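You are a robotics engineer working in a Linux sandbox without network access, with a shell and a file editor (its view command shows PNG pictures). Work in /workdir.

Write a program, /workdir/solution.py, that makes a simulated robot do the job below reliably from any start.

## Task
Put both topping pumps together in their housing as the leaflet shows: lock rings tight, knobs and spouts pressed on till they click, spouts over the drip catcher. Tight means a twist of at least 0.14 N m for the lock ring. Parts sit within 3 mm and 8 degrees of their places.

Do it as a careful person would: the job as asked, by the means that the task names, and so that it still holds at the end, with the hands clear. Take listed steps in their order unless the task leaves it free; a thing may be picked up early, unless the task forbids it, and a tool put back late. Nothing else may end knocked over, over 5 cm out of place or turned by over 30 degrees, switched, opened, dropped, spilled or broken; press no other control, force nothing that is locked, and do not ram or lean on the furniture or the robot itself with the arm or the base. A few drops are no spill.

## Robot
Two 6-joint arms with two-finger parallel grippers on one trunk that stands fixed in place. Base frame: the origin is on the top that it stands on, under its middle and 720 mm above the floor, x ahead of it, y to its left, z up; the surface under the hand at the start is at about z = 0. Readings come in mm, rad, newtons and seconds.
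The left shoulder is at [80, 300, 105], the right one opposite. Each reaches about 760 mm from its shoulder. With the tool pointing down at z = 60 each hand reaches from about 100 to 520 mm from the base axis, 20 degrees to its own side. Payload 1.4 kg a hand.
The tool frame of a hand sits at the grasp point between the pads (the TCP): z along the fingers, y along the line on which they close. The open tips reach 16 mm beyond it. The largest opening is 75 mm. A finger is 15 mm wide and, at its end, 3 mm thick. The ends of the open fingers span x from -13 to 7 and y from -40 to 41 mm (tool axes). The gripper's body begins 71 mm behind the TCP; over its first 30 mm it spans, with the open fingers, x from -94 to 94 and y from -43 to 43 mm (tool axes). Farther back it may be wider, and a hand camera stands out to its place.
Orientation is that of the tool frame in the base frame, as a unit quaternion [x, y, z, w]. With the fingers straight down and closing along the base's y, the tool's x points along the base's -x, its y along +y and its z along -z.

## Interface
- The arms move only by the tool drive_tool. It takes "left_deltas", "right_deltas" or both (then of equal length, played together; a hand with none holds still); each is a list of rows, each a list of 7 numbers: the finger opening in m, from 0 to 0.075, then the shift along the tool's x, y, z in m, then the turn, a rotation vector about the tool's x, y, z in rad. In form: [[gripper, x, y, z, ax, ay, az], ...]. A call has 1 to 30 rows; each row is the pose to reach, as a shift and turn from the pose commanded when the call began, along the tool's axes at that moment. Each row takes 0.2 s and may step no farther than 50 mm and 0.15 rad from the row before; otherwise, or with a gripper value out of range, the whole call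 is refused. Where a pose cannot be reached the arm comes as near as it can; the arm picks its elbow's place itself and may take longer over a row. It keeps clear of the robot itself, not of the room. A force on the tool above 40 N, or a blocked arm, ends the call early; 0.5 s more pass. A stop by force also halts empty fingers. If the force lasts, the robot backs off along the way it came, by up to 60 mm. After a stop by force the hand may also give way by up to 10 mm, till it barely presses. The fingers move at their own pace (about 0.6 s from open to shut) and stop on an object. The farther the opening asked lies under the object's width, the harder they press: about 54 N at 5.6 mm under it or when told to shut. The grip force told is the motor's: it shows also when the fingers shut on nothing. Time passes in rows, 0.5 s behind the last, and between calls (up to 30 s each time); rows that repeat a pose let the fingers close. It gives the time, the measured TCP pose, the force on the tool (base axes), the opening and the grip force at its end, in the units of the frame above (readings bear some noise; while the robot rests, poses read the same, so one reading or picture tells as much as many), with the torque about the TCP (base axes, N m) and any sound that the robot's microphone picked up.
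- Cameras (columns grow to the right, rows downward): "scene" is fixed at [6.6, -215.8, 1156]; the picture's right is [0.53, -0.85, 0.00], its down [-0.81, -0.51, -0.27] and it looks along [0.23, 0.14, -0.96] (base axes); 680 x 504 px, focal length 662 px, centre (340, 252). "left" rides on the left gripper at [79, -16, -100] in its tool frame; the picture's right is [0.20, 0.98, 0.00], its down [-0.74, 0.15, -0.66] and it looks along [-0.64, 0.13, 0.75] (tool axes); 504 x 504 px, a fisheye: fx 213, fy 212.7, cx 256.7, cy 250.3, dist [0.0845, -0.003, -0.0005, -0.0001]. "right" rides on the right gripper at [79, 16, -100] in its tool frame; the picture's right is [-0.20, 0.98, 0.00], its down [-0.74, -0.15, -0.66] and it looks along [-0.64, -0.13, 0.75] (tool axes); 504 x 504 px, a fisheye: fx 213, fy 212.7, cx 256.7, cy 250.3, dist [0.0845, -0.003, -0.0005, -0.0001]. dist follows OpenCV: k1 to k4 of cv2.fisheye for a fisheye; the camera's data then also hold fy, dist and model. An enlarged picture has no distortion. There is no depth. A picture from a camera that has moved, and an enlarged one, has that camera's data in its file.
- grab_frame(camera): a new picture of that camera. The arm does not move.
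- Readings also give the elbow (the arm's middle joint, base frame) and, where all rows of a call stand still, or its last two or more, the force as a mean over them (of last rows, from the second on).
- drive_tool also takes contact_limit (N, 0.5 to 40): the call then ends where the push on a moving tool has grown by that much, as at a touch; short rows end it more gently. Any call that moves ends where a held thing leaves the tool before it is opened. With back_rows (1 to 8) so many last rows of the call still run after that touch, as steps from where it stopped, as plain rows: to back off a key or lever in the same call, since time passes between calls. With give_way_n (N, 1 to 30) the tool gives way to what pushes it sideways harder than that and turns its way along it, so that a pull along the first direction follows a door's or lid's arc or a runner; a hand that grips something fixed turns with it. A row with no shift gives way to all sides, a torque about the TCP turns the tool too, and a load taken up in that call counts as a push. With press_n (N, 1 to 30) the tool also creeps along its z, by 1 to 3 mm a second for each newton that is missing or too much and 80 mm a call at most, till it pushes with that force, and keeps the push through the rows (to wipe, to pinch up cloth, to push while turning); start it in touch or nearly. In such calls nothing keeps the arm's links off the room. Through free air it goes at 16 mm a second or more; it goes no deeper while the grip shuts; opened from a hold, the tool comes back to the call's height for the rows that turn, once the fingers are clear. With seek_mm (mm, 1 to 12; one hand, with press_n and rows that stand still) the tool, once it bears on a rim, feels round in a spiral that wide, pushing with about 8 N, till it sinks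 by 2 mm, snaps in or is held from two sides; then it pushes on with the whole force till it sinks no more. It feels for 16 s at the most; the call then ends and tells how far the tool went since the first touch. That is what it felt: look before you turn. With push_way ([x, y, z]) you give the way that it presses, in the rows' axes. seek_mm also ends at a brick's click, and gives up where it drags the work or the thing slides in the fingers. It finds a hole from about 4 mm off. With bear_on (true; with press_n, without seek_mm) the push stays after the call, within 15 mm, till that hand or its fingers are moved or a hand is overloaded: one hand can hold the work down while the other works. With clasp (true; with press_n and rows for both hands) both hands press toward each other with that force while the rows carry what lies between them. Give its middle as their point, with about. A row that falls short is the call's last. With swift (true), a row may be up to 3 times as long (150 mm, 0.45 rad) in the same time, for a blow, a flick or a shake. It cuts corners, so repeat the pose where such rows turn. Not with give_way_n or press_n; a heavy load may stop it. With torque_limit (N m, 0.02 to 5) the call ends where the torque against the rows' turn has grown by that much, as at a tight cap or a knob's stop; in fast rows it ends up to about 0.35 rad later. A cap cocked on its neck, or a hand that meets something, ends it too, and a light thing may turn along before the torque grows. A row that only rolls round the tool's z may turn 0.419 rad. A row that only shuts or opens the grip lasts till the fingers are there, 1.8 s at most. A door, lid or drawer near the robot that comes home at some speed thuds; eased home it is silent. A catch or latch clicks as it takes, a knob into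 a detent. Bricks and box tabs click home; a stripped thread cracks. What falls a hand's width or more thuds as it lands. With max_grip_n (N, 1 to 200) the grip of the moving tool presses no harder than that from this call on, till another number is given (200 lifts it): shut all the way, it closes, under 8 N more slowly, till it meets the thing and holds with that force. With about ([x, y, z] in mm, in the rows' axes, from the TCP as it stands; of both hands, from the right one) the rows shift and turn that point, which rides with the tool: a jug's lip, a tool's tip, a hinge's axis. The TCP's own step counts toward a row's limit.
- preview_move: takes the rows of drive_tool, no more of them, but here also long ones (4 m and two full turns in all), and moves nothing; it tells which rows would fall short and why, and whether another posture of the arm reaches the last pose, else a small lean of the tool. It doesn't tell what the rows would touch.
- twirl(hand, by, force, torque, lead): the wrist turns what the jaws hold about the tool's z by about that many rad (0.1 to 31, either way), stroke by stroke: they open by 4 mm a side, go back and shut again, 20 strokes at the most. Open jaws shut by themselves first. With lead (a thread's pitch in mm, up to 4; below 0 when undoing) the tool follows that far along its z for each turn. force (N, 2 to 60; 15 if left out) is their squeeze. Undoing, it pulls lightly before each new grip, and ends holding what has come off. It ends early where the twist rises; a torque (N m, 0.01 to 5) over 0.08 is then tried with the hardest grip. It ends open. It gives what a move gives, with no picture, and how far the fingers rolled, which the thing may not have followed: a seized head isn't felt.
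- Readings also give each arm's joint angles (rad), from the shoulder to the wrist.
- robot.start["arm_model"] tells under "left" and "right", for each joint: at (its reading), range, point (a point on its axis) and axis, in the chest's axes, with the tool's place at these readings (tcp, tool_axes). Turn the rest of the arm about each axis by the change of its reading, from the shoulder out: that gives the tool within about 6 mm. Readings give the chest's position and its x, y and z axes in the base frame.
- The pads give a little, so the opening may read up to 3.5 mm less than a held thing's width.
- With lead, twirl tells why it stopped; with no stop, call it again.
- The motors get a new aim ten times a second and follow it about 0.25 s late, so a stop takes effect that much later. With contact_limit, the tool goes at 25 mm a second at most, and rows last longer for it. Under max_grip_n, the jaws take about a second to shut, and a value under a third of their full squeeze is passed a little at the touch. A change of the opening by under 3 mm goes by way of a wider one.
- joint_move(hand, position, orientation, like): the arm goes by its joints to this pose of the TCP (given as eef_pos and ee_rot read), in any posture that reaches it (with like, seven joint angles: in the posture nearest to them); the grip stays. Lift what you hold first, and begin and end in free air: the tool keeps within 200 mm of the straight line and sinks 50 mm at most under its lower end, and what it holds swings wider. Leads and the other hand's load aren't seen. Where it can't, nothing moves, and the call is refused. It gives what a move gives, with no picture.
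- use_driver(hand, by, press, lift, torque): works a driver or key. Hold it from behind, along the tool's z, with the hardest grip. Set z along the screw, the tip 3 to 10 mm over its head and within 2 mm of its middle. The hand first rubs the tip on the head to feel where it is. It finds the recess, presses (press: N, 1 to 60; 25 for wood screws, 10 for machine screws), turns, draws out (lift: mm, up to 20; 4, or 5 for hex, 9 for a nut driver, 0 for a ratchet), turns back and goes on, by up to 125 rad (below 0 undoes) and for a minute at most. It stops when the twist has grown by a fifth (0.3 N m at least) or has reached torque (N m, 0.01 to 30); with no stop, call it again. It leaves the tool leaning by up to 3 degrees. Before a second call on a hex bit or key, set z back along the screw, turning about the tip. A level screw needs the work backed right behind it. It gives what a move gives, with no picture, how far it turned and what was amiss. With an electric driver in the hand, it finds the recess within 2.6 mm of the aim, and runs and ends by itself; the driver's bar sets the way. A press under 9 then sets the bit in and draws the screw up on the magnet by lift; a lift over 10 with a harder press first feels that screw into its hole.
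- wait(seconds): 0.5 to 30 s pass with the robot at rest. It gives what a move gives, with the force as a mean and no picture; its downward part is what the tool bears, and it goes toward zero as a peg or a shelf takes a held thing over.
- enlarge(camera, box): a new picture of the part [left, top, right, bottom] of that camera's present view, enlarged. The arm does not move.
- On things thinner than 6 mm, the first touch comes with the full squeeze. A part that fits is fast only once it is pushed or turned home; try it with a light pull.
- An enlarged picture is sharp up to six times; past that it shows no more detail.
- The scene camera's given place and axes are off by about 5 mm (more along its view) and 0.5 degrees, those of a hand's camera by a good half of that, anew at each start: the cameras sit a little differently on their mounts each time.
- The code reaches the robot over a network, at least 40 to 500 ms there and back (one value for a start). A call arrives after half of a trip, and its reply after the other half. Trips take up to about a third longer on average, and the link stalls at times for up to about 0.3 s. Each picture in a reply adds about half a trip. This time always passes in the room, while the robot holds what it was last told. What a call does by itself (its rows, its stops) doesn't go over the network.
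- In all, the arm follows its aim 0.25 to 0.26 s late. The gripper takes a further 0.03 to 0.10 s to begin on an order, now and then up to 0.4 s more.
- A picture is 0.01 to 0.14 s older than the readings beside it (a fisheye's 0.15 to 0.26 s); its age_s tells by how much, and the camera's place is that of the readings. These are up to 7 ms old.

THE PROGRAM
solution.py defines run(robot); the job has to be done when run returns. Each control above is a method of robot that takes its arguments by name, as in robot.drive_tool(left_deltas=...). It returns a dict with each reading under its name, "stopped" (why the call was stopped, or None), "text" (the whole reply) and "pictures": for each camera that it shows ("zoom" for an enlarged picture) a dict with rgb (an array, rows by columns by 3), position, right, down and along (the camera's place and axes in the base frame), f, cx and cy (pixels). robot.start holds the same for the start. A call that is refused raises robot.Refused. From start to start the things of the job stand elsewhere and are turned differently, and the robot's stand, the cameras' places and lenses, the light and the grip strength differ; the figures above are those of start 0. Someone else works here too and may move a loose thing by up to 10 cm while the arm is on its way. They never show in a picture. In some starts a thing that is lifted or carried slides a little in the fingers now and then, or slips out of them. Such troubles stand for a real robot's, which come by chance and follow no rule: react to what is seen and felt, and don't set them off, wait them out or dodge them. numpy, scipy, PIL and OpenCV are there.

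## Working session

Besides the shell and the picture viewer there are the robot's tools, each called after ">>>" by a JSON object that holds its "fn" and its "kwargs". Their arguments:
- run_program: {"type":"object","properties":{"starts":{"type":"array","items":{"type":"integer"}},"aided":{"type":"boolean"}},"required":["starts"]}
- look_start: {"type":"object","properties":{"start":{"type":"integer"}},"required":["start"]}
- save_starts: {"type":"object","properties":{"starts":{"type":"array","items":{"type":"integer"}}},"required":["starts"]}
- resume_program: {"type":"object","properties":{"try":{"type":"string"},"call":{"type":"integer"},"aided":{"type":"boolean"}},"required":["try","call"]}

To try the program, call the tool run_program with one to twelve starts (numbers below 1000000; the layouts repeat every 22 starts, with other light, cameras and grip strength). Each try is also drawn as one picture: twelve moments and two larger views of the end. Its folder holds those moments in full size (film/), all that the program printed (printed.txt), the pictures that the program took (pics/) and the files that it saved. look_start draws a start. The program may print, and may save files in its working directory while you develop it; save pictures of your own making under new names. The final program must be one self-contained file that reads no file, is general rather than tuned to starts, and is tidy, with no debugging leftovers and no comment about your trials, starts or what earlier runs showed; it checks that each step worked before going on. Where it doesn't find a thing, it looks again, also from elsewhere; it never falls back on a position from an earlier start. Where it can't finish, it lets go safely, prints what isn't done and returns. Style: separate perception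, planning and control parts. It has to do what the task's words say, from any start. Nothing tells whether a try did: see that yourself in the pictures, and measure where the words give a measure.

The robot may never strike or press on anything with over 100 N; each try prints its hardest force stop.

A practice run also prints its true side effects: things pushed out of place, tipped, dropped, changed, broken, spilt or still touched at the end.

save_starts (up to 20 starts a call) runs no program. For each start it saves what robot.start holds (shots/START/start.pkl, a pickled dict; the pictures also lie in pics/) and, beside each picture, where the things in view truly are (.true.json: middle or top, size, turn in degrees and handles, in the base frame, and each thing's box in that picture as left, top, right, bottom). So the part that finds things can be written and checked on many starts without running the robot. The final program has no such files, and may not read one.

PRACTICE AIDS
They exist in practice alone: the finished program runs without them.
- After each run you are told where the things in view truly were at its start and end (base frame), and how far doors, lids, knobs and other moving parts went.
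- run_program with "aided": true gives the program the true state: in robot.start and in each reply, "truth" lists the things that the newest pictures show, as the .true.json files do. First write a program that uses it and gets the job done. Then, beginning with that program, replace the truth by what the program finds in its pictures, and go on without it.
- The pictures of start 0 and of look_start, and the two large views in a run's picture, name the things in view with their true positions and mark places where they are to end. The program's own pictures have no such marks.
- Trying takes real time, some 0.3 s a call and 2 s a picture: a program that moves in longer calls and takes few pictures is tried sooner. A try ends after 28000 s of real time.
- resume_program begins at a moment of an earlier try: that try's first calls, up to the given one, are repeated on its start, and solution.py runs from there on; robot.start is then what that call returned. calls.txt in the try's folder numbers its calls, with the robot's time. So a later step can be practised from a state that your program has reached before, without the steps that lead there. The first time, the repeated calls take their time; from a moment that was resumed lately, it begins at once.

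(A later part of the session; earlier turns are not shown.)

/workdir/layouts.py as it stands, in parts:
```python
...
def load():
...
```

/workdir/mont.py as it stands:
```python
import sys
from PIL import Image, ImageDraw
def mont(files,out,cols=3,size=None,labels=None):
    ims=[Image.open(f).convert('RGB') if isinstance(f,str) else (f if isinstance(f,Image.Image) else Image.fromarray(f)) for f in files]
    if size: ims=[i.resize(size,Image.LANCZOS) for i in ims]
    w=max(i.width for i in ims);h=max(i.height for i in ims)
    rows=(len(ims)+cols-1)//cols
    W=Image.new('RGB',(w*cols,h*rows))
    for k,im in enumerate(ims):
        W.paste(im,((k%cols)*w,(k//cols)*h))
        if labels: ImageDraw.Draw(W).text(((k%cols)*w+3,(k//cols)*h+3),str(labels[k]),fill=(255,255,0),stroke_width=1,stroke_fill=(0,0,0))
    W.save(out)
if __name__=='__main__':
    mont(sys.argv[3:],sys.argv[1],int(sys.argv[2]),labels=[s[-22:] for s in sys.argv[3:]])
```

View /tmp/b.png

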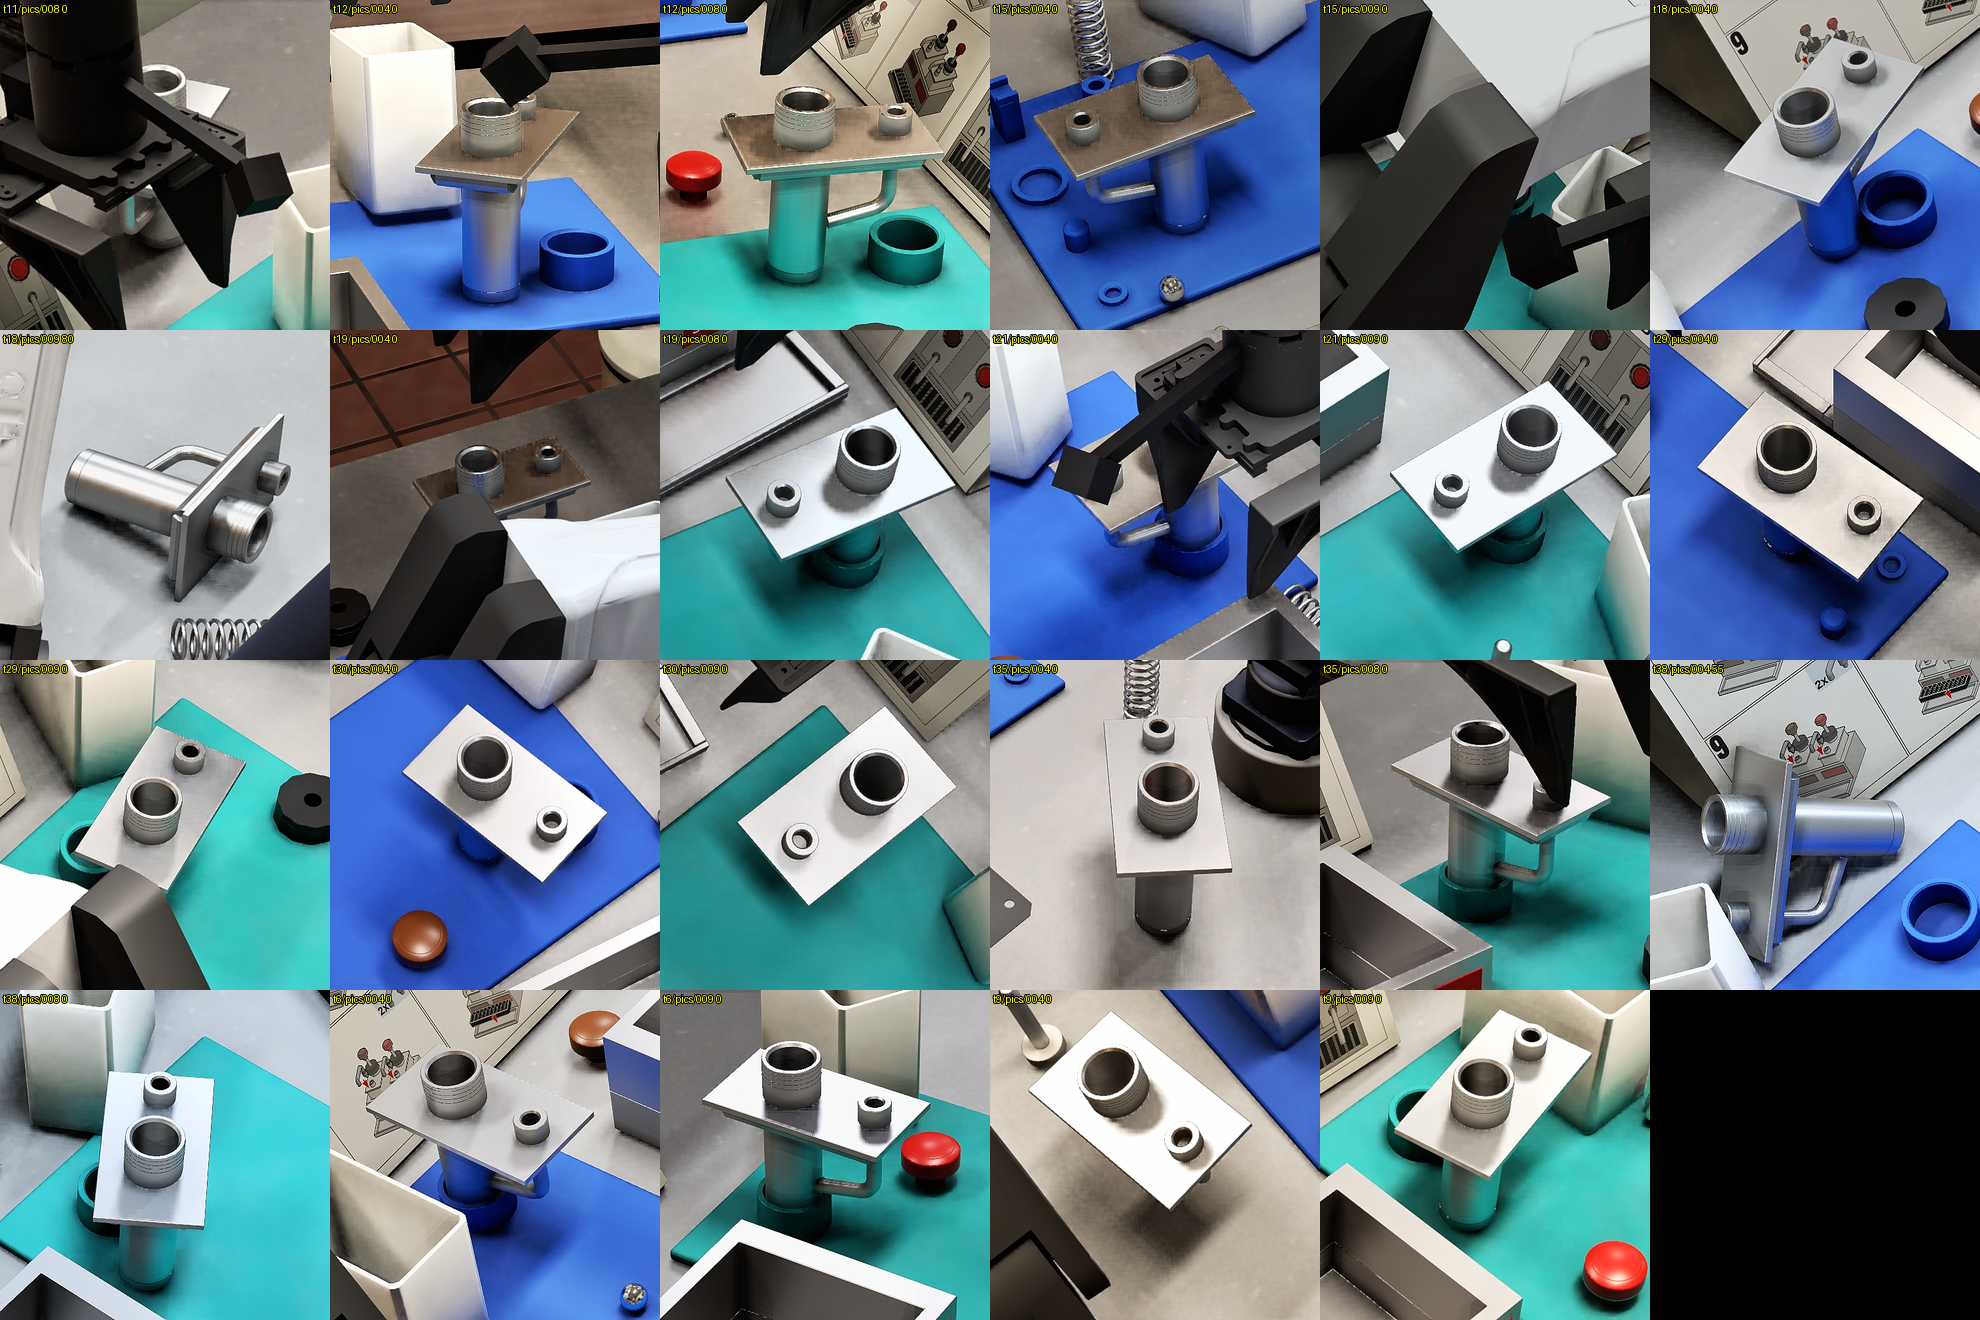

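View /tmp/s.png

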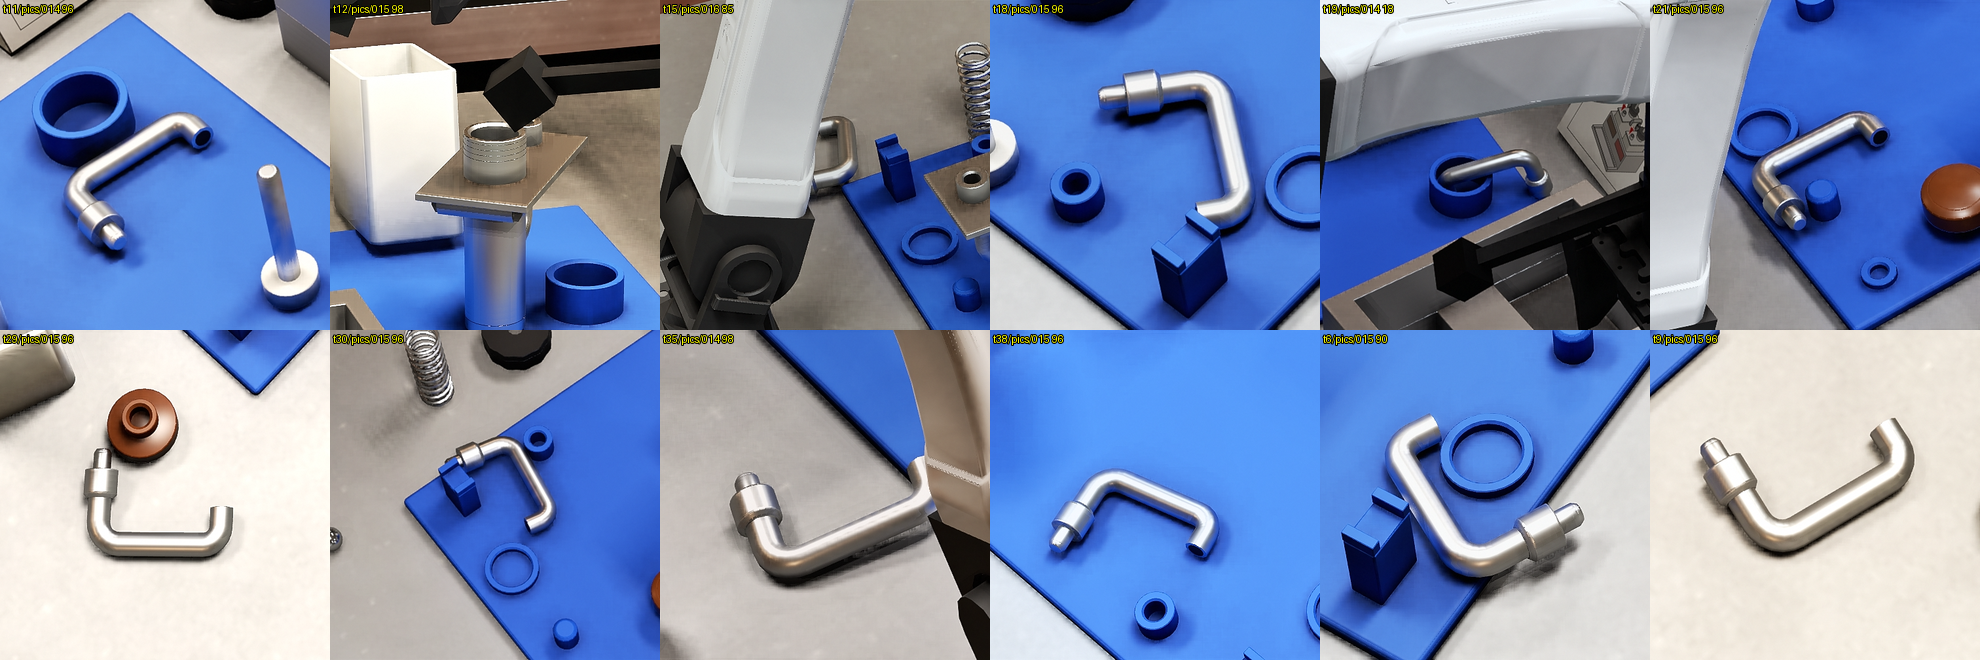

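View /tmp/b.png

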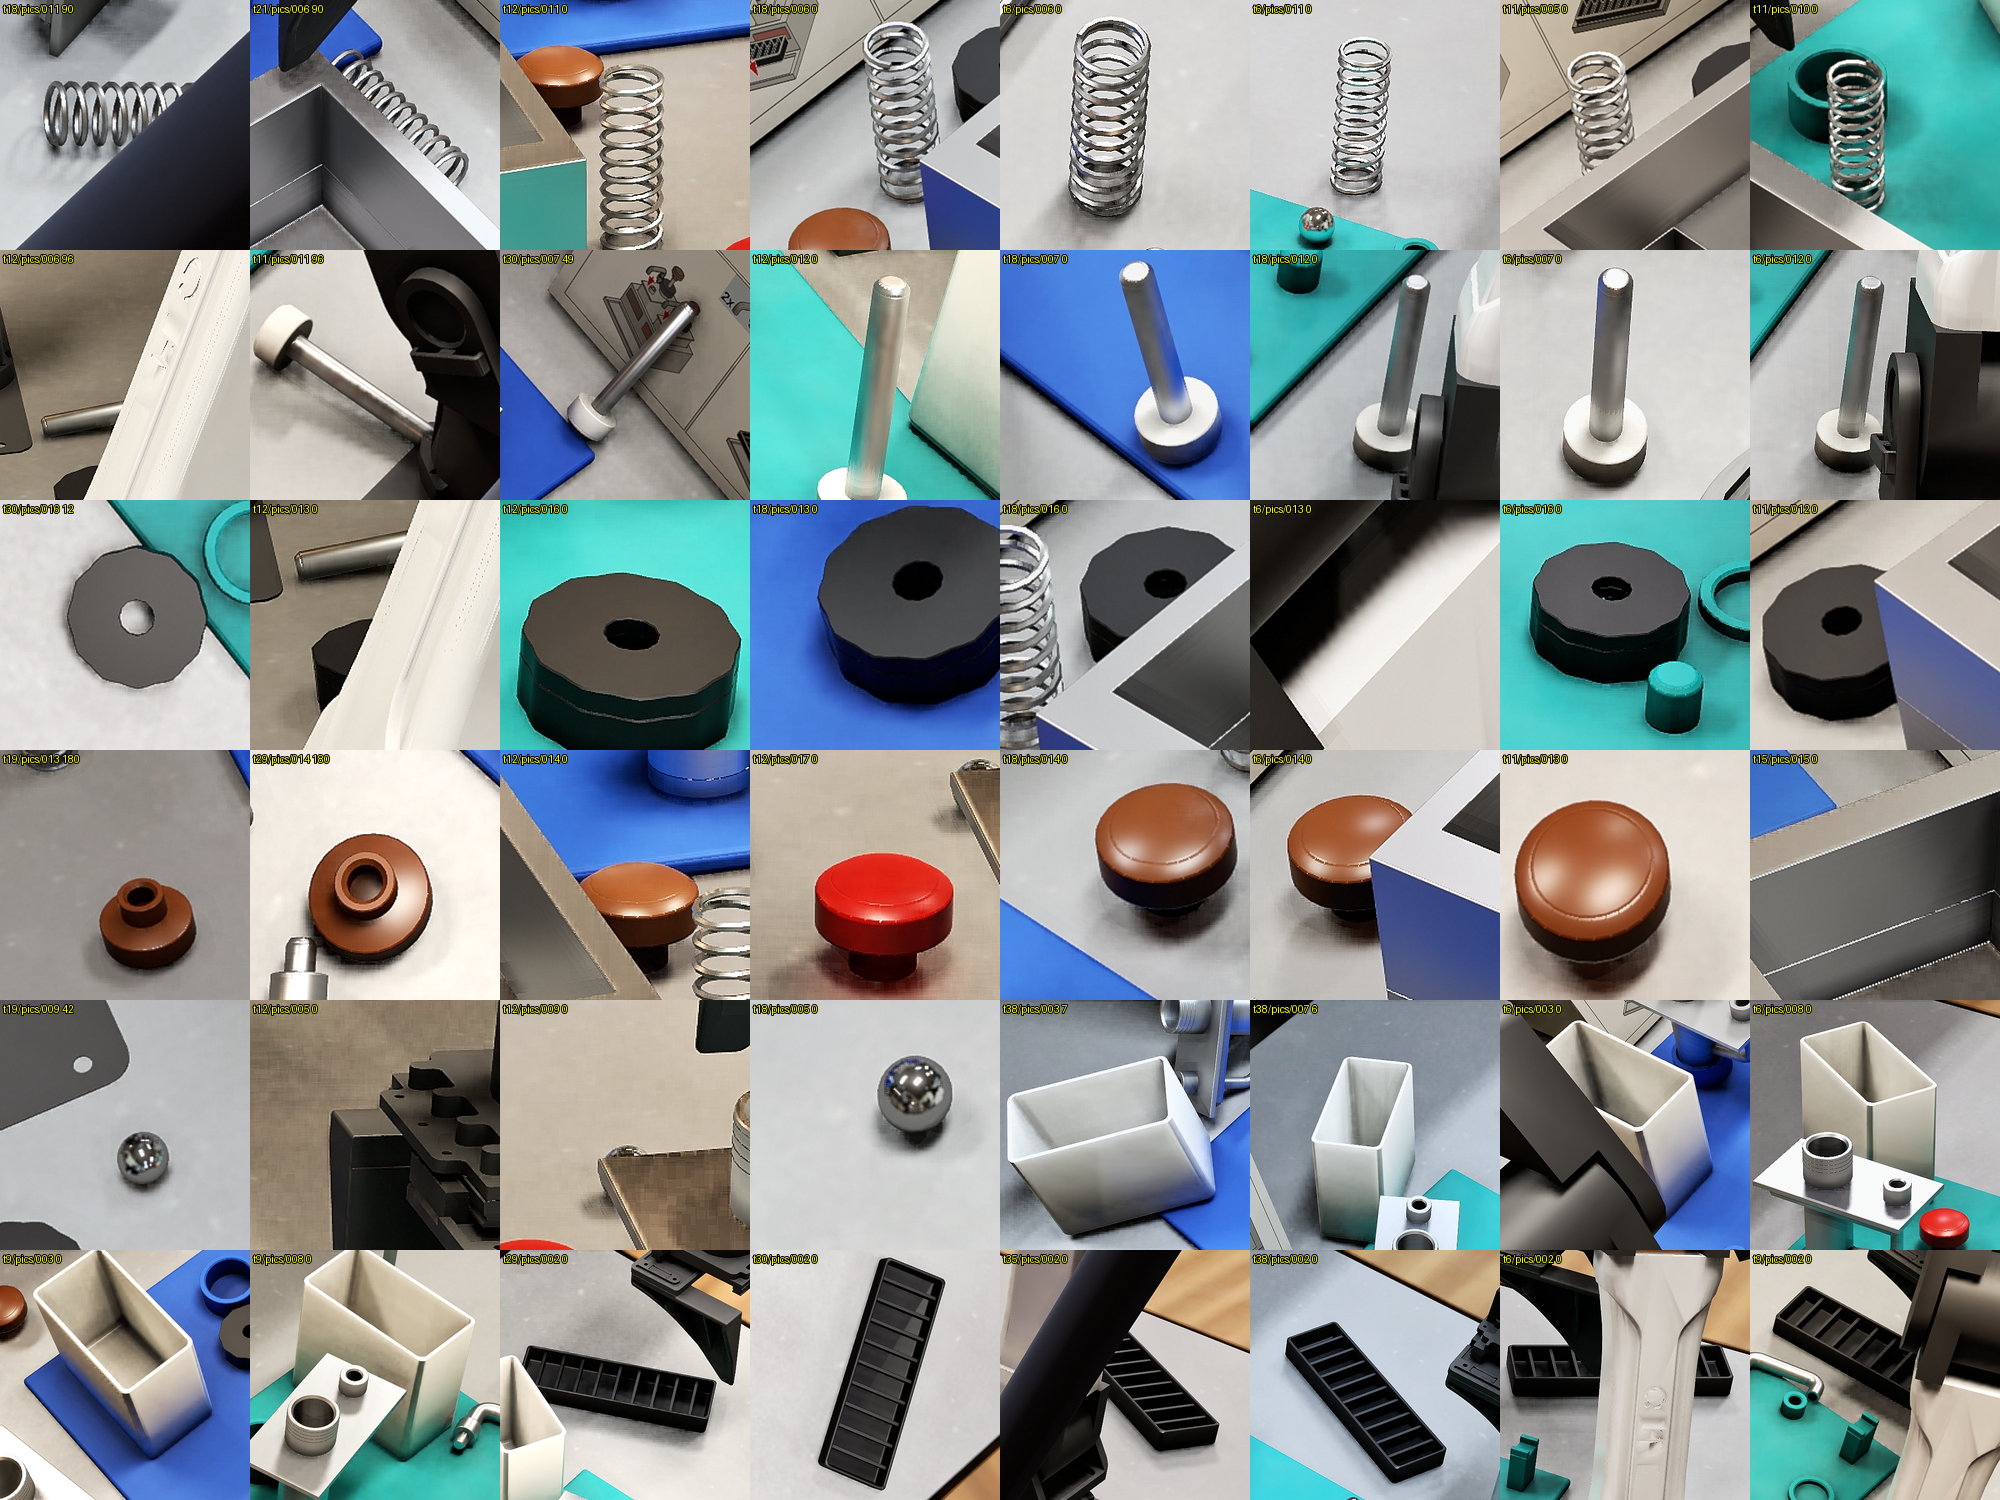

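View /tmp/s.png

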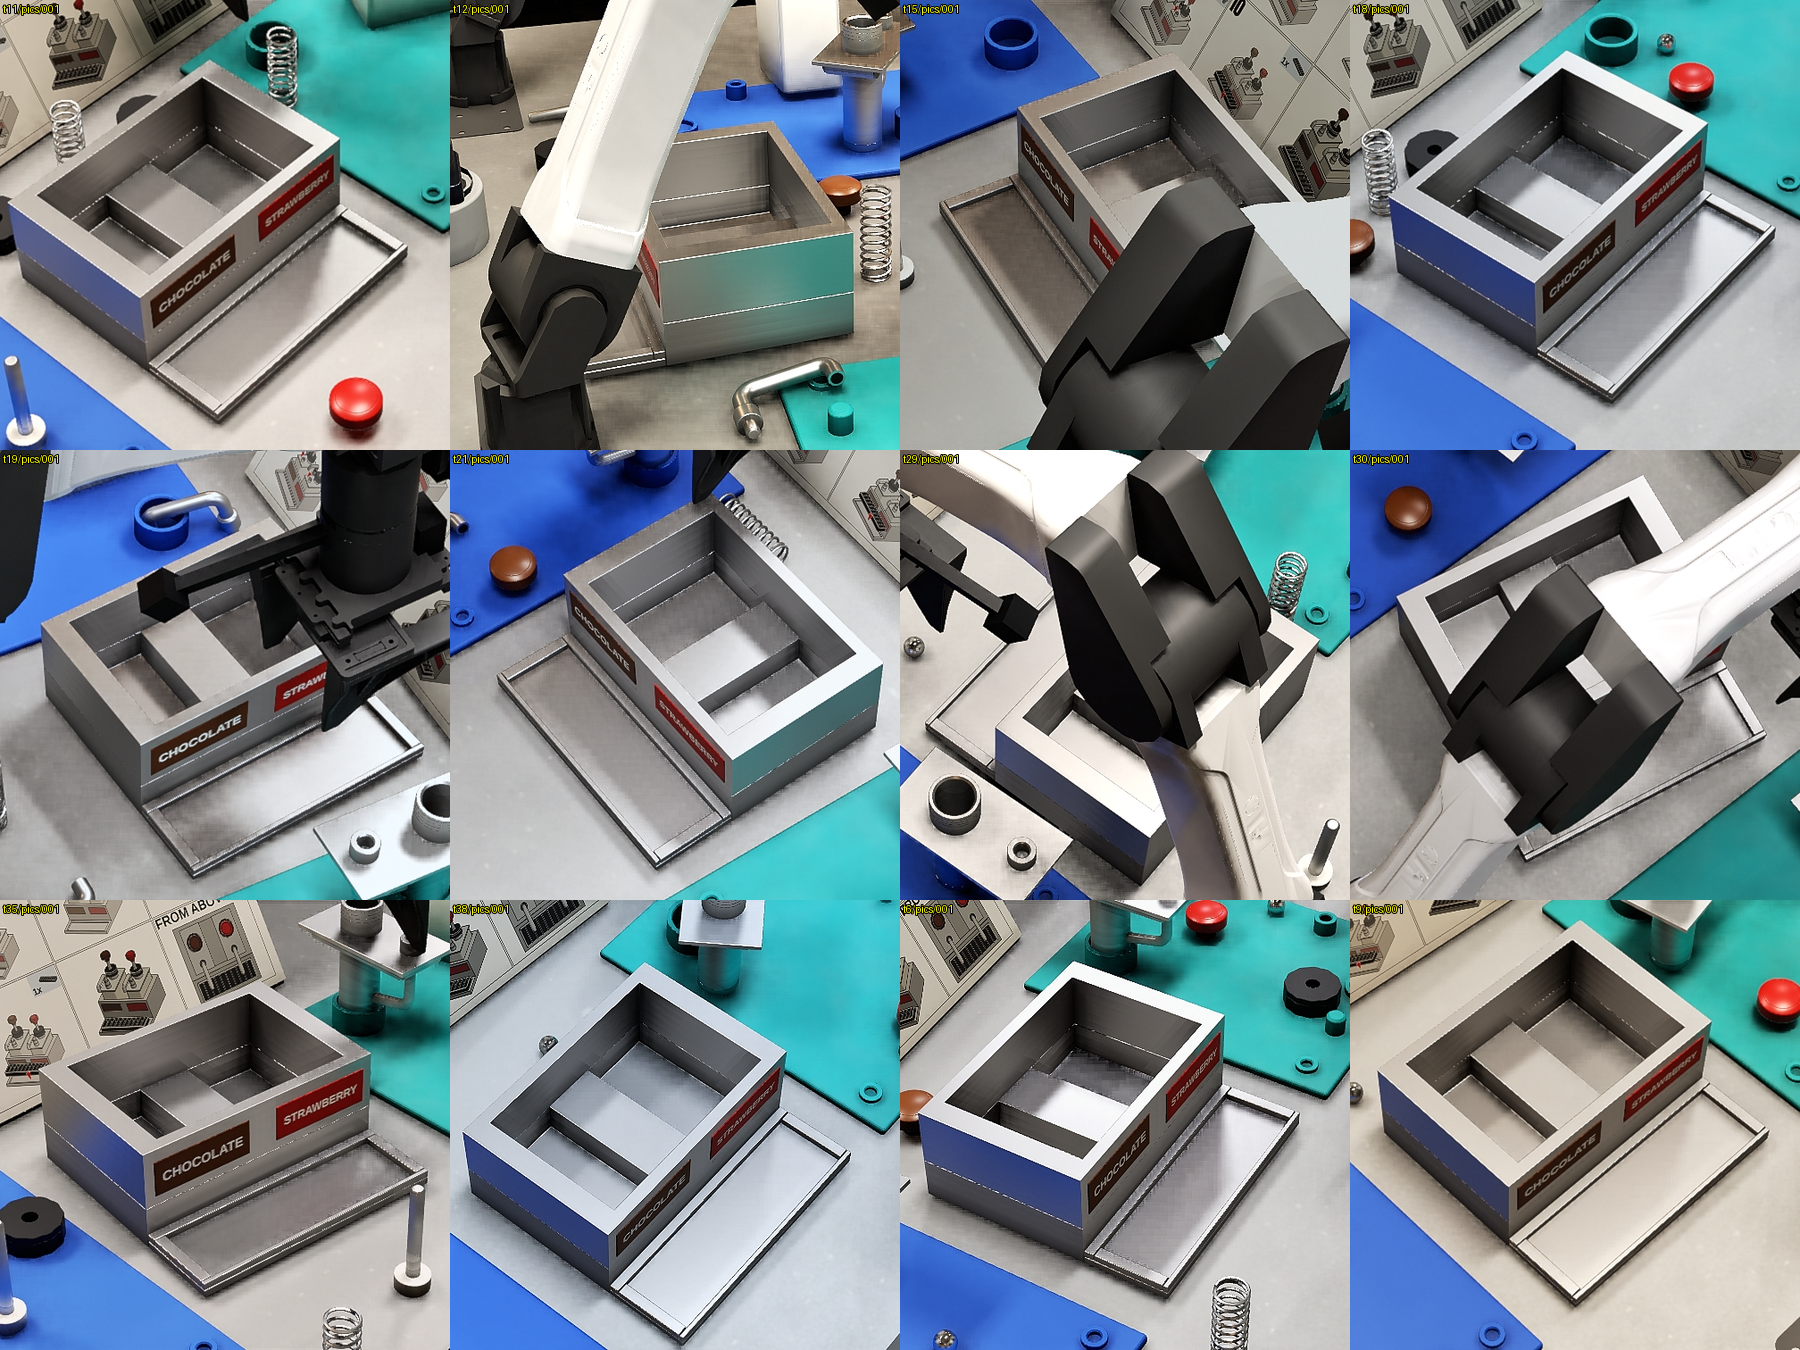

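>>> {"fn": "run_program", "kwargs": {"starts": [0,12,20,35], "aided": true}}

```text
start 0: the program ran to its end; ended at 142 s after 140 calls; force stops 0; side effects: none; picture: runs/006_start0/film.png
truly, at the start (base frame, mm): pump housing middle [303.0, -25.0, 41.0], turned -90.0 degrees; drip catcher middle [252.0, -493.0, 10.0], turned 175.0 degrees; pump jar middle [433.0, 378.0, 55.0], turned -41.0 degrees; pump body middle [371.0, 237.0, 65.0], turned 81.0 degrees; valve ball middle [266.0, 233.0, 16.0], turned 166.0 degrees; return spring middle [464.0, 7.0, 35.0], turned 168.0 degrees; plunger middle [280.0, 187.0, 50.0], turned -2.0 degrees; pump jar middle [418.0, -366.0, 58.0], turned 95.0 degrees; pump body middle [387.0, -208.0, 65.0], turned 36.0 degrees; valve ball middle [512.0, -180.0, 8.0], turned 3.0 degrees; return spring middle [92.0, 26.0, 35.0], turned 139.0 degrees; plunger middle [282.0, -207.0, 50.0], turned 14.0 degrees; lock ring middle [70.0, 130.0, 9.0], turned -173.0 degrees; pump knob middle [453.0, 70.0, 13.0], turned -1.0 degrees; spout middle [184.0, 233.0, 9.0], turned 167.0 degrees; lock ring middle [181.0, -359.0, 14.0], turned 76.0 degrees
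truly, at the end (base frame, mm): pump housing middle [303.0, -25.0, 41.0], turned -90.0 degrees; drip catcher middle [252.0, -493.0, 10.0], turned 175.0 degrees; pump jar middle [433.0, 378.0, 55.0], turned -41.0 degrees; pump body middle [371.0, 237.0, 65.0], turned 81.0 degrees; valve ball middle [266.0, 233.0, 16.0], turned 166.0 degrees; return spring middle [464.0, 7.0, 35.0], turned 168.0 degrees; plunger middle [280.0, 187.0, 50.0], turned -2.0 degrees; pump jar middle [418.0, -366.0, 58.0], turned 95.0 degrees; pump body middle [387.0, -208.0, 65.0], turned 36.0 degrees; valve ball middle [512.0, -180.0, 8.0], turned 3.0 degrees; return spring middle [92.0, 26.0, 35.0], turned 139.0 degrees; plunger middle [282.0, -207.0, 50.0], turned 14.0 degrees; lock ring middle [70.0, 130.0, 9.0], turned -173.0 degrees; pump knob middle [453.0, 70.0, 13.0], turned -1.0 degrees; spout middle [184.0, 233.0, 9.0], turned 167.0 degrees; lock ring middle [181.0, -359.0, 14.0], turned 76.0 degrees

start 12: the program ran to its end; ended at 144 s after 143 calls; force stops 0; side effects: none; picture: runs/006_start12/film.png
truly, at the start (base frame, mm): pump housing middle [179.0, -133.0, 41.0], turned -88.0 degrees; drip catcher middle [269.0, -582.0, 10.0], turned 168.0 degrees; pump jar middle [361.0, 239.0, 57.0], turned -1.0 degrees; pump body middle [383.0, 76.0, 65.0], turned 145.0 degrees; valve ball middle [556.0, 227.0, 8.0], turned -48.0 degrees; plunger middle [142.0, 215.0, 9.0], turned 85.0 degrees; pump jar middle [523.0, -484.0, 54.0], turned -172.0 degrees; pump body middle [394.0, -328.0, 65.0], turned 83.0 degrees; valve ball middle [408.0, -142.0, 8.0], turned 86.0 degrees; return spring middle [322.0, -149.0, 35.0], turned -175.0 degrees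; plunger middle [441.0, -478.0, 50.0], turned -105.0 degrees; lock ring middle [120.0, 112.0, 9.0], turned -120.0 degrees; pump knob middle [324.0, -40.0, 13.0], turned -145.0 degrees; spout middle [431.0, 247.0, 13.0], turned 118.0 degrees; lock ring middle [382.0, -435.0, 17.0], turned -65.0 degrees; pump knob middle [354.0, -214.0, 13.0], turned -36.0 degrees
truly, at the end (base frame, mm): pump housing middle [179.0, -133.0, 41.0], turned -88.0 degrees; drip catcher middle [269.0, -582.0, 10.0], turned 168.0 degrees; pump jar middle [361.0, 239.0, 57.0], turned -1.0 degrees; pump body middle [383.0, 76.0, 65.0], turned 145.0 degrees; valve ball middle [556.0, 227.0, 8.0], turned -48.0 degrees; return spring middle [163.0, 150.0, 11.0], turned 90.0 degrees; plunger middle [142.0, 215.0, 9.0], turned 85.0 degrees; pump jar middle [523.0, -484.0, 54.0], turned -172.0 degrees; pump body middle [394.0, -328.0, 65.0], turned 83.0 degrees; return spring middle [322.0, -149.0, 35.0], turned -175.0 degrees; plunger middle [441.0, -478.0, 50.0], turned -105.0 degrees; pump knob middle [324.0, -40.0, 13.0], turned -145.0 degrees; lock ring middle [382.0, -435.0, 17.0], turned -65.0 degrees; pump knob middle [354.0, -214.0, 13.0], turned -36.0 degrees; spout middle [217.0, -308.0, 15.0], turned 4.0 degrees; teal drying board middle [350.0, -384.0, 23.0], turned -92.0 degrees

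start 20: the program ran to its end; ended at 101 s after 141 calls; force stops 0; side effects: none; picture: runs/006_start20/film.png
truly, at the start (base frame, mm): pump housing middle [303.0, 25.0, 41.0], turned -90.0 degrees; drip catcher middle [247.0, -415.0, 10.0], turned 20.0 degrees; pump jar middle [435.0, 413.0, 55.0], turned -57.0 degrees; pump body middle [413.0, 222.0, 65.0], turned -90.0 degrees; valve ball middle [138.0, 113.0, 8.0], turned -94.0 degrees; return spring middle [209.0, 421.0, 35.0], turned 92.0 degrees; plunger middle [362.0, 315.0, 50.0], turned -1.0 degrees; pump jar middle [495.0, -339.0, 56.0], turned -117.0 degrees; pump body middle [424.0, -131.0, 65.0], turned 104.0 degrees; valve ball middle [569.0, -244.0, 8.0], turned 73.0 degrees; return spring middle [467.0, 13.0, 35.0], turned 123.0 degrees; plunger middle [23.0, -144.0, 42.0], turned 29.0 degrees; lock ring middle [311.0, 489.0, 9.0], turned 19.0 degrees; pump knob middle [253.0, 289.0, 21.0], turned 21.0 degrees; spout middle [298.0, 161.0, 14.0], turned -98.0 degrees; lock ring middle [195.0, -119.0, 14.0], turned -158.0 degrees
truly, at the end (base frame, mm): pump housing middle [303.0, 25.0, 41.0], turned -90.0 degrees; drip catcher middle [247.0, -415.0, 10.0], turned 20.0 degrees; pump jar middle [435.0, 413.0, 55.0], turned -57.0 degrees; pump body middle [413.0, 222.0, 65.0], turned -90.0 degrees; valve ball middle [138.0, 113.0, 8.0], turned -94.0 degrees; return spring middle [209.0, 421.0, 35.0], turned 92.0 degrees; plunger middle [362.0, 315.0, 50.0], turned -1.0 degrees; pump jar middle [495.0, -339.0, 56.0], turned -117.0 degrees; pump body middle [424.0, -131.0, 65.0], turned 104.0 degrees; valve ball middle [569.0, -244.0, 8.0], turned 73.0 degrees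; return spring middle [467.0, 13.0, 35.0], turned 123.0 degrees; plunger middle [23.0, -144.0, 42.0], turned 29.0 degrees; lock ring middle [311.0, 489.0, 9.0], turned 19.0 degrees; pump knob middle [253.0, 289.0, 21.0], turned 21.0 degrees; spout middle [298.0, 161.0, 14.0], turned -98.0 degrees; lock ring middle [195.0, -119.0, 14.0], turned -158.0 degrees

start 35: the program ran to its end; ended at 88 s after 141 calls; force stops 0; side effects: none; picture: runs/006_start35/film.png
truly, at the start (base frame, mm): pump housing middle [306.0, -66.0, 41.0], turned -96.0 degrees; drip catcher middle [140.0, -557.0, 10.0], turned 149.0 degrees; pump jar middle [446.0, 294.0, 55.0], turned 14.0 degrees; pump body middle [-17.0, 140.0, 57.0], turned 49.0 degrees; return spring middle [90.0, 46.0, 35.0], turned -72.0 degrees; plunger middle [283.0, 155.0, 50.0], turned -65.0 degrees; pump jar middle [401.0, -426.0, 58.0], turned 108.0 degrees; pump body middle [363.0, -272.0, 65.0], turned -90.0 degrees; valve ball middle [318.0, -211.0, 16.0], turned 118.0 degrees; return spring middle [299.0, -389.0, 43.0], turned 0.0 degrees; plunger middle [132.0, -65.0, 42.0], turned 158.0 degrees; lock ring middle [343.0, 91.0, 17.0], turned -76.0 degrees; pump knob middle [255.0, 400.0, 13.0], turned 146.0 degrees; spout middle [251.0, 307.0, 12.0], turned 120.0 degrees; lock ring middle [245.0, -303.0, 17.0], turned 149.0 degrees; pump knob middle [295.0, -466.0, 13.0], turned 145.0 degrees
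truly, at the end (base frame, mm): pump housing middle [306.0, -66.0, 41.0], turned -96.0 degrees; drip catcher middle [140.0, -557.0, 10.0], turned 149.0 degrees; pump jar middle [446.0, 294.0, 55.0], turned 14.0 degrees; pump body middle [-17.0, 140.0, 57.0], turned 49.0 degrees; return spring middle [90.0, 46.0, 35.0], turned -72.0 degrees; pump jar middle [401.0, -426.0, 58.0], turned 108.0 degrees; pump body middle [363.0, -272.0, 65.0], turned -90.0 degrees; return spring middle [299.0, -389.0, 43.0], turned 0.0 degrees; plunger middle [132.0, -65.0, 42.0], turned 158.0 degrees; pump knob middle [255.0, 400.0, 13.0], turned 146.0 degrees; spout middle [251.0, 307.0, 12.0], turned 120.0 degrees; lock ring middle [245.0, -303.0, 17.0], turned 149.0 degrees; pump knob middle [295.0, -466.0, 13.0], turned 145.0 degrees; spout middle [182.0, -336.0, 18.0], turned -134.0 degrees; teal drying board middle [288.0, -320.0, 23.0], turned -90.0 degrees; blue drying board middle [288.0, 170.0, 23.0], turned -90.0 degrees
```

```bash
cd /workdir; python3 -c "
import pickle,glob
from kin import *
np.set_printoptions(precision=0,suppress=True,linewidth=200)
L=pickle.load(open('runs/006_start0/log.pkl','rb'))
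pq=None
for e in L:
    if e['kind']=='pic':continue
    r=e['r']
    print(e['kind'],r['time_s'],(r['stopped'] or '')[:30],*[1000*(readq(r,a)-e['q'][a]) for a in SIDE], np.sign(e['q']['right']-pq).astype(int) if pq is not None else '')
    pq=e['q']['right']
print([e['r']['text'] for e in L if e['kind']=='anchor'][0][-300:])
"
```

```text
start 0.0  [0. 0. 0. 0. 0. 0.] [0. 0. 0. 0. 0. 0.] 
move 1.7  [-5. -4. 15. -8. -2.  0.] [ -5.   1.  10. -10.  -4.  -2.] [ 0 -1 -1  1  1  0]
move 3.0  [-2.  2. -1. -3. -0. -0.] [  2.  -3.  10. -12.   0.   0.] [-1 -1  1  0  0 -1]
anchor 4.1  [-0.  2.  3. -3. -0.  3.] [ -2.  -3.   8. -10.  -2.   0.] [0 0 0 0 0 0]
anchor 5.2  [-0.  2.  3. -3. -0.  3.] [-2.  0. -1.  0. -2.  0.] [0 0 0 0 0 0]
move 6.4  [ -4.   4. -10.   5.  -2.  -1.] [-3. -3. -2. -2. -4. -4.] [1 1 1 1 1 1]
move 7.5  [ 4.  0. -2. -1.  4.  2.] [-3.  0. -1. -3. -5.  0.] [1 1 1 1 1 1]
move 8.7  [-1. -2. -7.  2. -2. -4.] [-6. -2.  2.  0. -6. -2.] [1 1 1 1 1 1]
move 9.8  [-1.  6. -8.  4. -3.  2.] [-1. -5.  1. -4.  0. -5.] [1 1 1 1 1 1]
move 10.9  [-2.  1. -7.  2. -0. -2.] [ 0. -6.  7. -5. -1.  1.] [1 1 1 1 1 1]
move 12.0  [-5.  1. -4. -1. -6. -6.] [-1. -5.  8. -6. -3. -1.] [1 1 1 1 1 1]
move 13.1  [-2. -2. -5. -1. -0.  0.] [ 0. -5.  2. -7.  0. -2.] [1 1 1 1 1 1]
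move 14.5  [-3. -1. -5.  3. -1. -3.] [ 1. -4.  3. -4.  1.  3.] [1 1 1 1 1 1]
move 15.8  [-2.  2. -1.  2. -2.  0.] [ 0.  3.  2.  2.  0. -2.] [-1 -1 -1 -1 -1 -1]
move 17.0  [1. 4. 0. 5. 3. 2.] [1. 1. 7. 1. 4. 1.] [-1 -1 -1 -1 -1 -1]
move 18.1  [3. 0. 0. 4. 7. 7.] [ 3. -2.  6.  0.  5.  7.] [-1 -1 -1 -1 -1 -1]
move 19.3  [ 6.  6. -2. 10.  6.  4.] [-1.  0.  5. -1.  2.  0.] [-1 -1 -1 -1 -1 -1]
move 20.4  [ 3. -1.  4.  3.  5.  5.] [6. 1. 5. 0. 6. 6.] [-1 -1 -1 -1 -1 -1]
move 21.8  [ 5.  2. -1.  6.  2. -0.] [ 2. -2.  1.  2.  0. -2.] [-1 -1 -1 -1 -1 -1]
move 23.1  [3. 1. 2. 1. 1. 4.] [-1.  1.  4.  5.  3. -1.] [-1 -1 -1 -1 -1 -1]
move 24.2  [2. 5. 3. 6. 4. 5.] [-2.  2.  1.  4.  2.  2.] [-1 -1 -1 -1 -1 -1]
move 25.4  [ 1.  3.  0.  3. -1. -1.] [ 1.  8. -7. 10.  2. -1.] [-1 -1 -1 -1 -1 -1]
move 26.5  [ 2.  5. -3.  5.  3.  2.] [ 3.  3. -3.  4.  7.  5.] [-1 -1 -1 -1 -1 -1]
move 27.6  [6. 4. 3. 3. 8. 8.] [2. 2. 3. 3. 4. 2.] [-1 -1 -1 -1 -1 -1]
move 28.7  [5. 1. 2. 3. 5. 5.] [ 1. -4.  7. -2.  3.  7.] [-1 -1 -1 -1 -1 -1]
move 29.8  [-1. -1. -2.  3. -1.  1.] [ 1.  1. -6.  3. -1. -1.] [1 1 1 1 1 1]
move 30.9  [-4.  0. -1.  0. -2. -2.] [-2. -2. -1. -3. -4. -7.] [1 1 1 1 1 1]
move 32.1  [-1. -3. -2. -1. -3. -4.] [-1. -6.  7. -8. -1. -1.] [1 1 1 1 1 1]
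move 33.2  [-2. -5.  1. -7. -2.  0.] [-2. -3.  6. -5. -7. -5.] [1 1 1 1 1 1]
move 34.3  [ 1. -6.  5. -7.  1. -1.] [-1. -4.  0. -2. -1. -1.] [1 1 1 1 1 1]
move 35.5  [ 0. -3.  1. -5. -3. -2.] [-2. -2.  3. -3. -7. -5.] [1 1 1 1 1 1]
wait 39.4  [ 0. -3.  1. -5. -1.  0.] [-2. -2.  3. -1. -7. -5.] [0 0 0 0 0 0]
move 41.5  [  4.   6. -13.  11.   6.   4.] [ 6.  5. -7.  9.  1. 10.] [-1 -1  1 -1  1 -1]
move 48.7  [ 2. -4.  2. -2.  2. -2.] [-5. -1. -5.  4.  1. -7.] [ 1  1 -1 -1 -1  1]
move 55.5  [-1.  2. -4.  5. -5. -4.] [ 12. -10.  15. -11.  14.  16.] [-1  1 -1  1 -1 -1]
move 63.1  [  4.   1. -10.   8.  -6.   1.] [ 0. -7. 11. -2. -3. -2.] [-1  1 -1  1  1  1]
move 70.3  [ 4.  3. -4.  6.  4.  4.] [  0.   9. -11.  11.   0.  -5.] [-1 -1  1 -1 -1  1]
move 77.3  [  1. -16.  24. -16.  -0.   0.] [-6. -3.  8. -6. -7. -1.] [ 1 -1 -1  1 -1 -1]
move 83.7  [-1.  7. -7.  6.  5. -6.] [  3.   4. -12.  13.  -3.   3.] [-1 -1  1 -1  1  1]
move 90.6  [-3. -2.  3. -1. -3. -1.] [ -4.  10. -11.   4.  -6.   5.] [ 1 -1 -1  1  1 -1]
move 99.2  [ 2. -1.  1.  1.  1. -1.] [-0.  2.  6. -2. -1. -8.] [-1 -1  1 -1 -1  1]
move 108.9  [ 4.  0.  2. -4. -2. -1.] [-5. -0. -3. -0. -7. -2.] [ 1 -1  1  1  1 -1]
move 117.2  [-5. -2.  3. -2.  1. -3.] [ 0. -1.  1.  3.  2. -7.] [-1  1 -1 -1 -1  1]
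move 123.0  [-2.  6. -6.  8. -3.  9.] [ 1.  2. -3.  3. -4. -1.] [ 1 -1  1 -1  1  1]
move 130.6  [13. -3.  6. -8.  6. 10.] [ 4.  2.  4. -3.  5. 10.] [-1 -1 -1  1 -1 -1]
move 137.8  [-1. -7. 10. -4.  4. -3.] [ 4.  3. -5.  5. -3.  1.] [-1  1 -1 -1  1 -1]
rce: [0.0, 1.0, 0.0]
right_ft_torque: [0.06, -0.03, -0.01]
right_width: 74.9
right_grasp_force: 0.1
right_joint angles: [-0.002, -0.003, 0.0, 1.208, 1.44, 1.569, 0.0]
right_elbow: [79.2, -298.8, 368.9]
chest position: [0.2, -0.0, 105.1]
chest axes: [[1.0, 0.0, 0.0], [0.0, 1.0, 0.0], [0.0, 0.0, 1.0]]
```

```bash
cd /workdir; python3 -c "
import pickle,glob
from kin import *
from scipy.optimize import least_squares
np.set_printoptions(precision=1,suppress=True,linewidth=200)
D=[]
for f in sorted(glob.glob('runs/006_*/log.pkl')):
    L=pickle.load(open(f,'rb'))
    E=[]
    for e in L:
        if e['kind']=='pic':continue
        r=e['r']
        row=[]
        for a in SIDE:
            D.append((a,readq(r,a),readT(r,a)))
            T=fk(a,e['q'][a]);M=readT(r,a)
            row+=[M[:3,3]-T[:3,3],1000*Rot.from_matrix(M[:3,:3]@T[:3,:3].T).as_rotvec(),r[a+'_ft_force']]
        E.append(np.concatenate(row))
    E=np.array(E)
    if 'start0' in f: print(E[:,9:])
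    print(f,'small',E[5:31].std(0),'\n big',E[32:].std(0),E[32:].mean(0))
def res(P): return np.concatenate([frames(a,q,P)[-1][:3,3]-T[:3,3] for a,q,T in D])
s=least_squares(res,[73.9,166.5,44]);print(np.round(s.x,3).tolist(),s.fun.std(),s.fun.reshape(-1,3).mean(0))
print(np.std([Rot.from_matrix(fk(a,q)[:3,:3].T@T[:3,:3]).as_rotvec() for a,q,T in D],0)*1000)
"
```

```text
[[ 0.5  0.1  0.1  0.4 -3.4  0.  -0.4 -0.4  0. ]
 [ 1.7 -1.1 -2.1  3.5 -1.3 -1.3  2.   0.3  2.3]
 [ 0.9  0.3 -0.7 -0.5 -5.6  1.9  1.  -1.1  1.6]
 [ 1.1 -0.6 -0.6  0.5 -5.6 -1.9  0.   1.   0. ]
 [-0.1  0.   0.3  1.9 -1.3  0.5 -1.4 -0.5 -1.8]
 [ 0.1 -0.1  1.4  0.2 -4.7  3.6  1.8 -0.8  2.7]
 [ 0.7 -0.3  0.7  4.9 -2.3 -2.2  0.1  0.1  0.7]
 [-0.2 -1.   0.1  4.1  0.3 -1.2 -2.9  0.9 -4.5]
 [ 0.1 -0.4  1.2 -1.2 -5.4  2.9  2.  -0.6  2.7]
 [-0.5 -0.3 -0.2  1.8 -2.3 -1.7  3.3 -0.3  2.4]
 [-0.2 -0.1 -0.7  1.4 -1.9  1.2  1.8 -0.4  2.2]
 [ 0.7  0.2  1.3 -0.7 -9.3  3.7  0.4 -0.5  0.4]
 [-0.1 -0.1  0.8 -0.8 -6.6 -3.8 -0.6  0.2  0.8]
 [-0.4  0.3 -1.4 -0.6  7.1  3.5 -1.8  0.9 -1.7]
 [-0.8 -0.4 -1.8 -2.1  8.2 -1.7  0.2  0.1 -0.1]
 [-1.   0.4 -0.5 -1.7  1.6 -4.5 -0.3  0.9 -0.1]
 [-0.6 -0.6 -1.4 -0.3  5.2 -1.1 -1.6 -0.1 -3.2]
 [-0.2  0.8 -1.6 -4.1  4.6 -1.  -0.8 -0.3 -0.7]
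 [-0.9  0.5  0.3 -0.8  1.7  4.6 -1.7 -0.2 -1.3]
 [-1.2 -0.8 -1.6 -0.8  9.4 -0.8  0.2  0.   0.1]
 [-0.8 -0.4 -1.1  1.   7.  -3.9 -0.5 -0.5 -2.4]
 [-0.3 -0.  -0.9 -3.3 10.4  1.7  0.2 -0.2 -1.4]
 [ 0.1 -0.1 -0.6 -4.3  5.7 -4.4  0.3  0.2  0.5]
 [-0.4  0.3 -1.6 -3.3  5.4 -1.8  2.3  0.6  1.3]
 [-0.6  0.3 -0.8  1.6  0.2 -4.4  0.8  0.   2.3]
 [-0.  -0.   1.   0.  -0.9  1.2  0.2  0.   0.2]
 [ 0.5 -0.5  1.2 -1.1 -4.5  6.8 -0.1 -0.8  0.6]
 [-0.1 -0.4  0.7  1.1 -8.   0.8 -0.5 -0.6  0.5]
 [-0.2  0.2 -0.4  2.9 -1.3  4.9 -1.5  0.  -2.3]
 [-0.1 -0.3  1.1  1.1 -7.1 -0.3 -2.7 -0.8 -2. ]
 [-0.   0.3 -0.   3.1 -0.3  5.6 -0.1 -0.2  0.2]
 [-0.1  0.3 -0.   3.1 -0.3  5.6  0.1 -0.3  1. ]
 [ 0.4  1.3  0.6  3.9  2.3 -1.1  0.4 -0.5  1.5]
 [ 0.7 -1.3  1.7 -2.7 -3.5  0.9 -0.8 -2.5 -2.1]
 [-0.3  2.2 -0.5 -3.1 -2.2 -7.4 -2.   1.2 -2.8]
 [-1.6  0.8  0.1  2.4 -0.8  1.3  1.3  0.1  0.8]
 [ 0.2 -0.2 -0.7 -1.8  8.8  4.4  1.2  0.2  0.3]
 [ 0.5 -1.  -0.8  5.4  0.7 -1.5 -2.  -1.6 -2.5]
 [-0.2  2.   1.6  5.1  3.2  2.2  2.5  1.1  2.2]
 [ 1.3  0.3  0.2  9.   1.6 -4.9 -0.6 -0.6  0. ]
 [-0.  -0.3 -2.3 -2.   5.8  4.5 -0.8  1.1 -1.8]
 [ 0.8  0.2  0.7  5.6 -4.1  0.6  1.5 -0.4  2.5]
 [-1.1  0.2 -0.4 -2.6  2.5  5.8 -2.7  1.7 -2.5]
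 [-0.4  0.7 -0.   2.1  3.7  4.5  2.6  0.4  1.6]
 [ 0.5  0.4 -1.9  2.6  8.  -5.8  0.5  0.7  1.1]
 [ 0.8  2.  -0.2  4.3  0.5  5.1 -0.2  0.6 -2.5]]
runs/006_start0/log.pkl small [0.5 0.6 1.2 2.  6.6 2.9 1.7 0.6 2.2 0.5 0.4 1.  2.3 5.6 3.3 1.5 0.5 1.8] 
 big [0.7 1.  0.9 2.4 5.2 3.2 1.6 0.9 1.8 0.7 1.  1.1 3.7 3.8 4.1 1.6 1.1 1.9] [-0.1  0.  -0.1 -0.6  0.2  0.4  0.4 -0.2  0.3  0.1  0.5 -0.1  2.   1.9  0.6  0.1  0.1 -0.3]
runs/006_start12/log.pkl small [0.3 0.5 1.2 2.1 5.9 2.4 1.7 0.6 2.1 0.3 0.4 1.2 2.3 6.4 2.5 1.3 0.7 1.5] 
 big [1.1 0.8 0.8 3.4 3.2 3.5 1.6 1.1 2.1 1.  0.7 0.7 2.9 3.3 4.2 1.2 0.9 1.7] [ 0.2 -0.1 -0.1  0.4  0.3 -1.  -0.2  0.1 -0.1 -0.  -0.1 -0.5  0.4  1.9  0.4  0.1  0.1 -0.1]
runs/006_start20/log.pkl small [0.4 0.6 1.3 2.6 6.3 3.2 1.4 0.7 2.  0.4 0.6 1.2 1.7 5.6 3.7 1.2 0.7 1.9] 
 big [1.  0.7 1.  2.4 3.8 3.3 1.5 1.  2.  1.1 0.7 0.9 3.3 3.7 3.8 1.7 1.  2.3] [-0.1 -0.4 -0.4 -0.4  1.4  0.1 -0.2 -0.3 -0.1 -0.1 -0.1 -0.6  0.2  3.   0.2 -0.3  0.1 -0.6]
runs/006_start35/log.pkl small [0.4 0.5 1.4 2.1 7.5 2.7 1.2 0.6 1.5 0.5 0.5 1.3 1.8 5.9 2.9 1.5 0.6 1.8] 
 big [1.  1.2 1.1 2.  3.5 3.5 1.7 1.  2.2 1.4 1.4 1.1 3.8 3.6 4.3 1.5 1.  2.3] [ 0.3 -0.2  0.6 -0.3 -0.2  0.9  0.1 -0.4  0.2 -0.1 -0.1 -0.3 -0.1  2.1 -0.3  0.3  0.6 -0.2]
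[73.989, 166.349, 44.013] 0.23034622636536997 [ 0. -0.  0.]
[1.1 1.3 1.1]
```

```bash
cd /workdir; python3 -c "
import pickle,glob
from mont import mont
L=pickle.load(open('runs/006_start20/log.pkl','rb'))
P=[list(e['r']['pictures'].values())[0]['rgb'] for e in L if e['kind']=='pic']
mont(P[21:49],'/tmp/m.png',7,(290,270))
"
```

```text
(no output)
```

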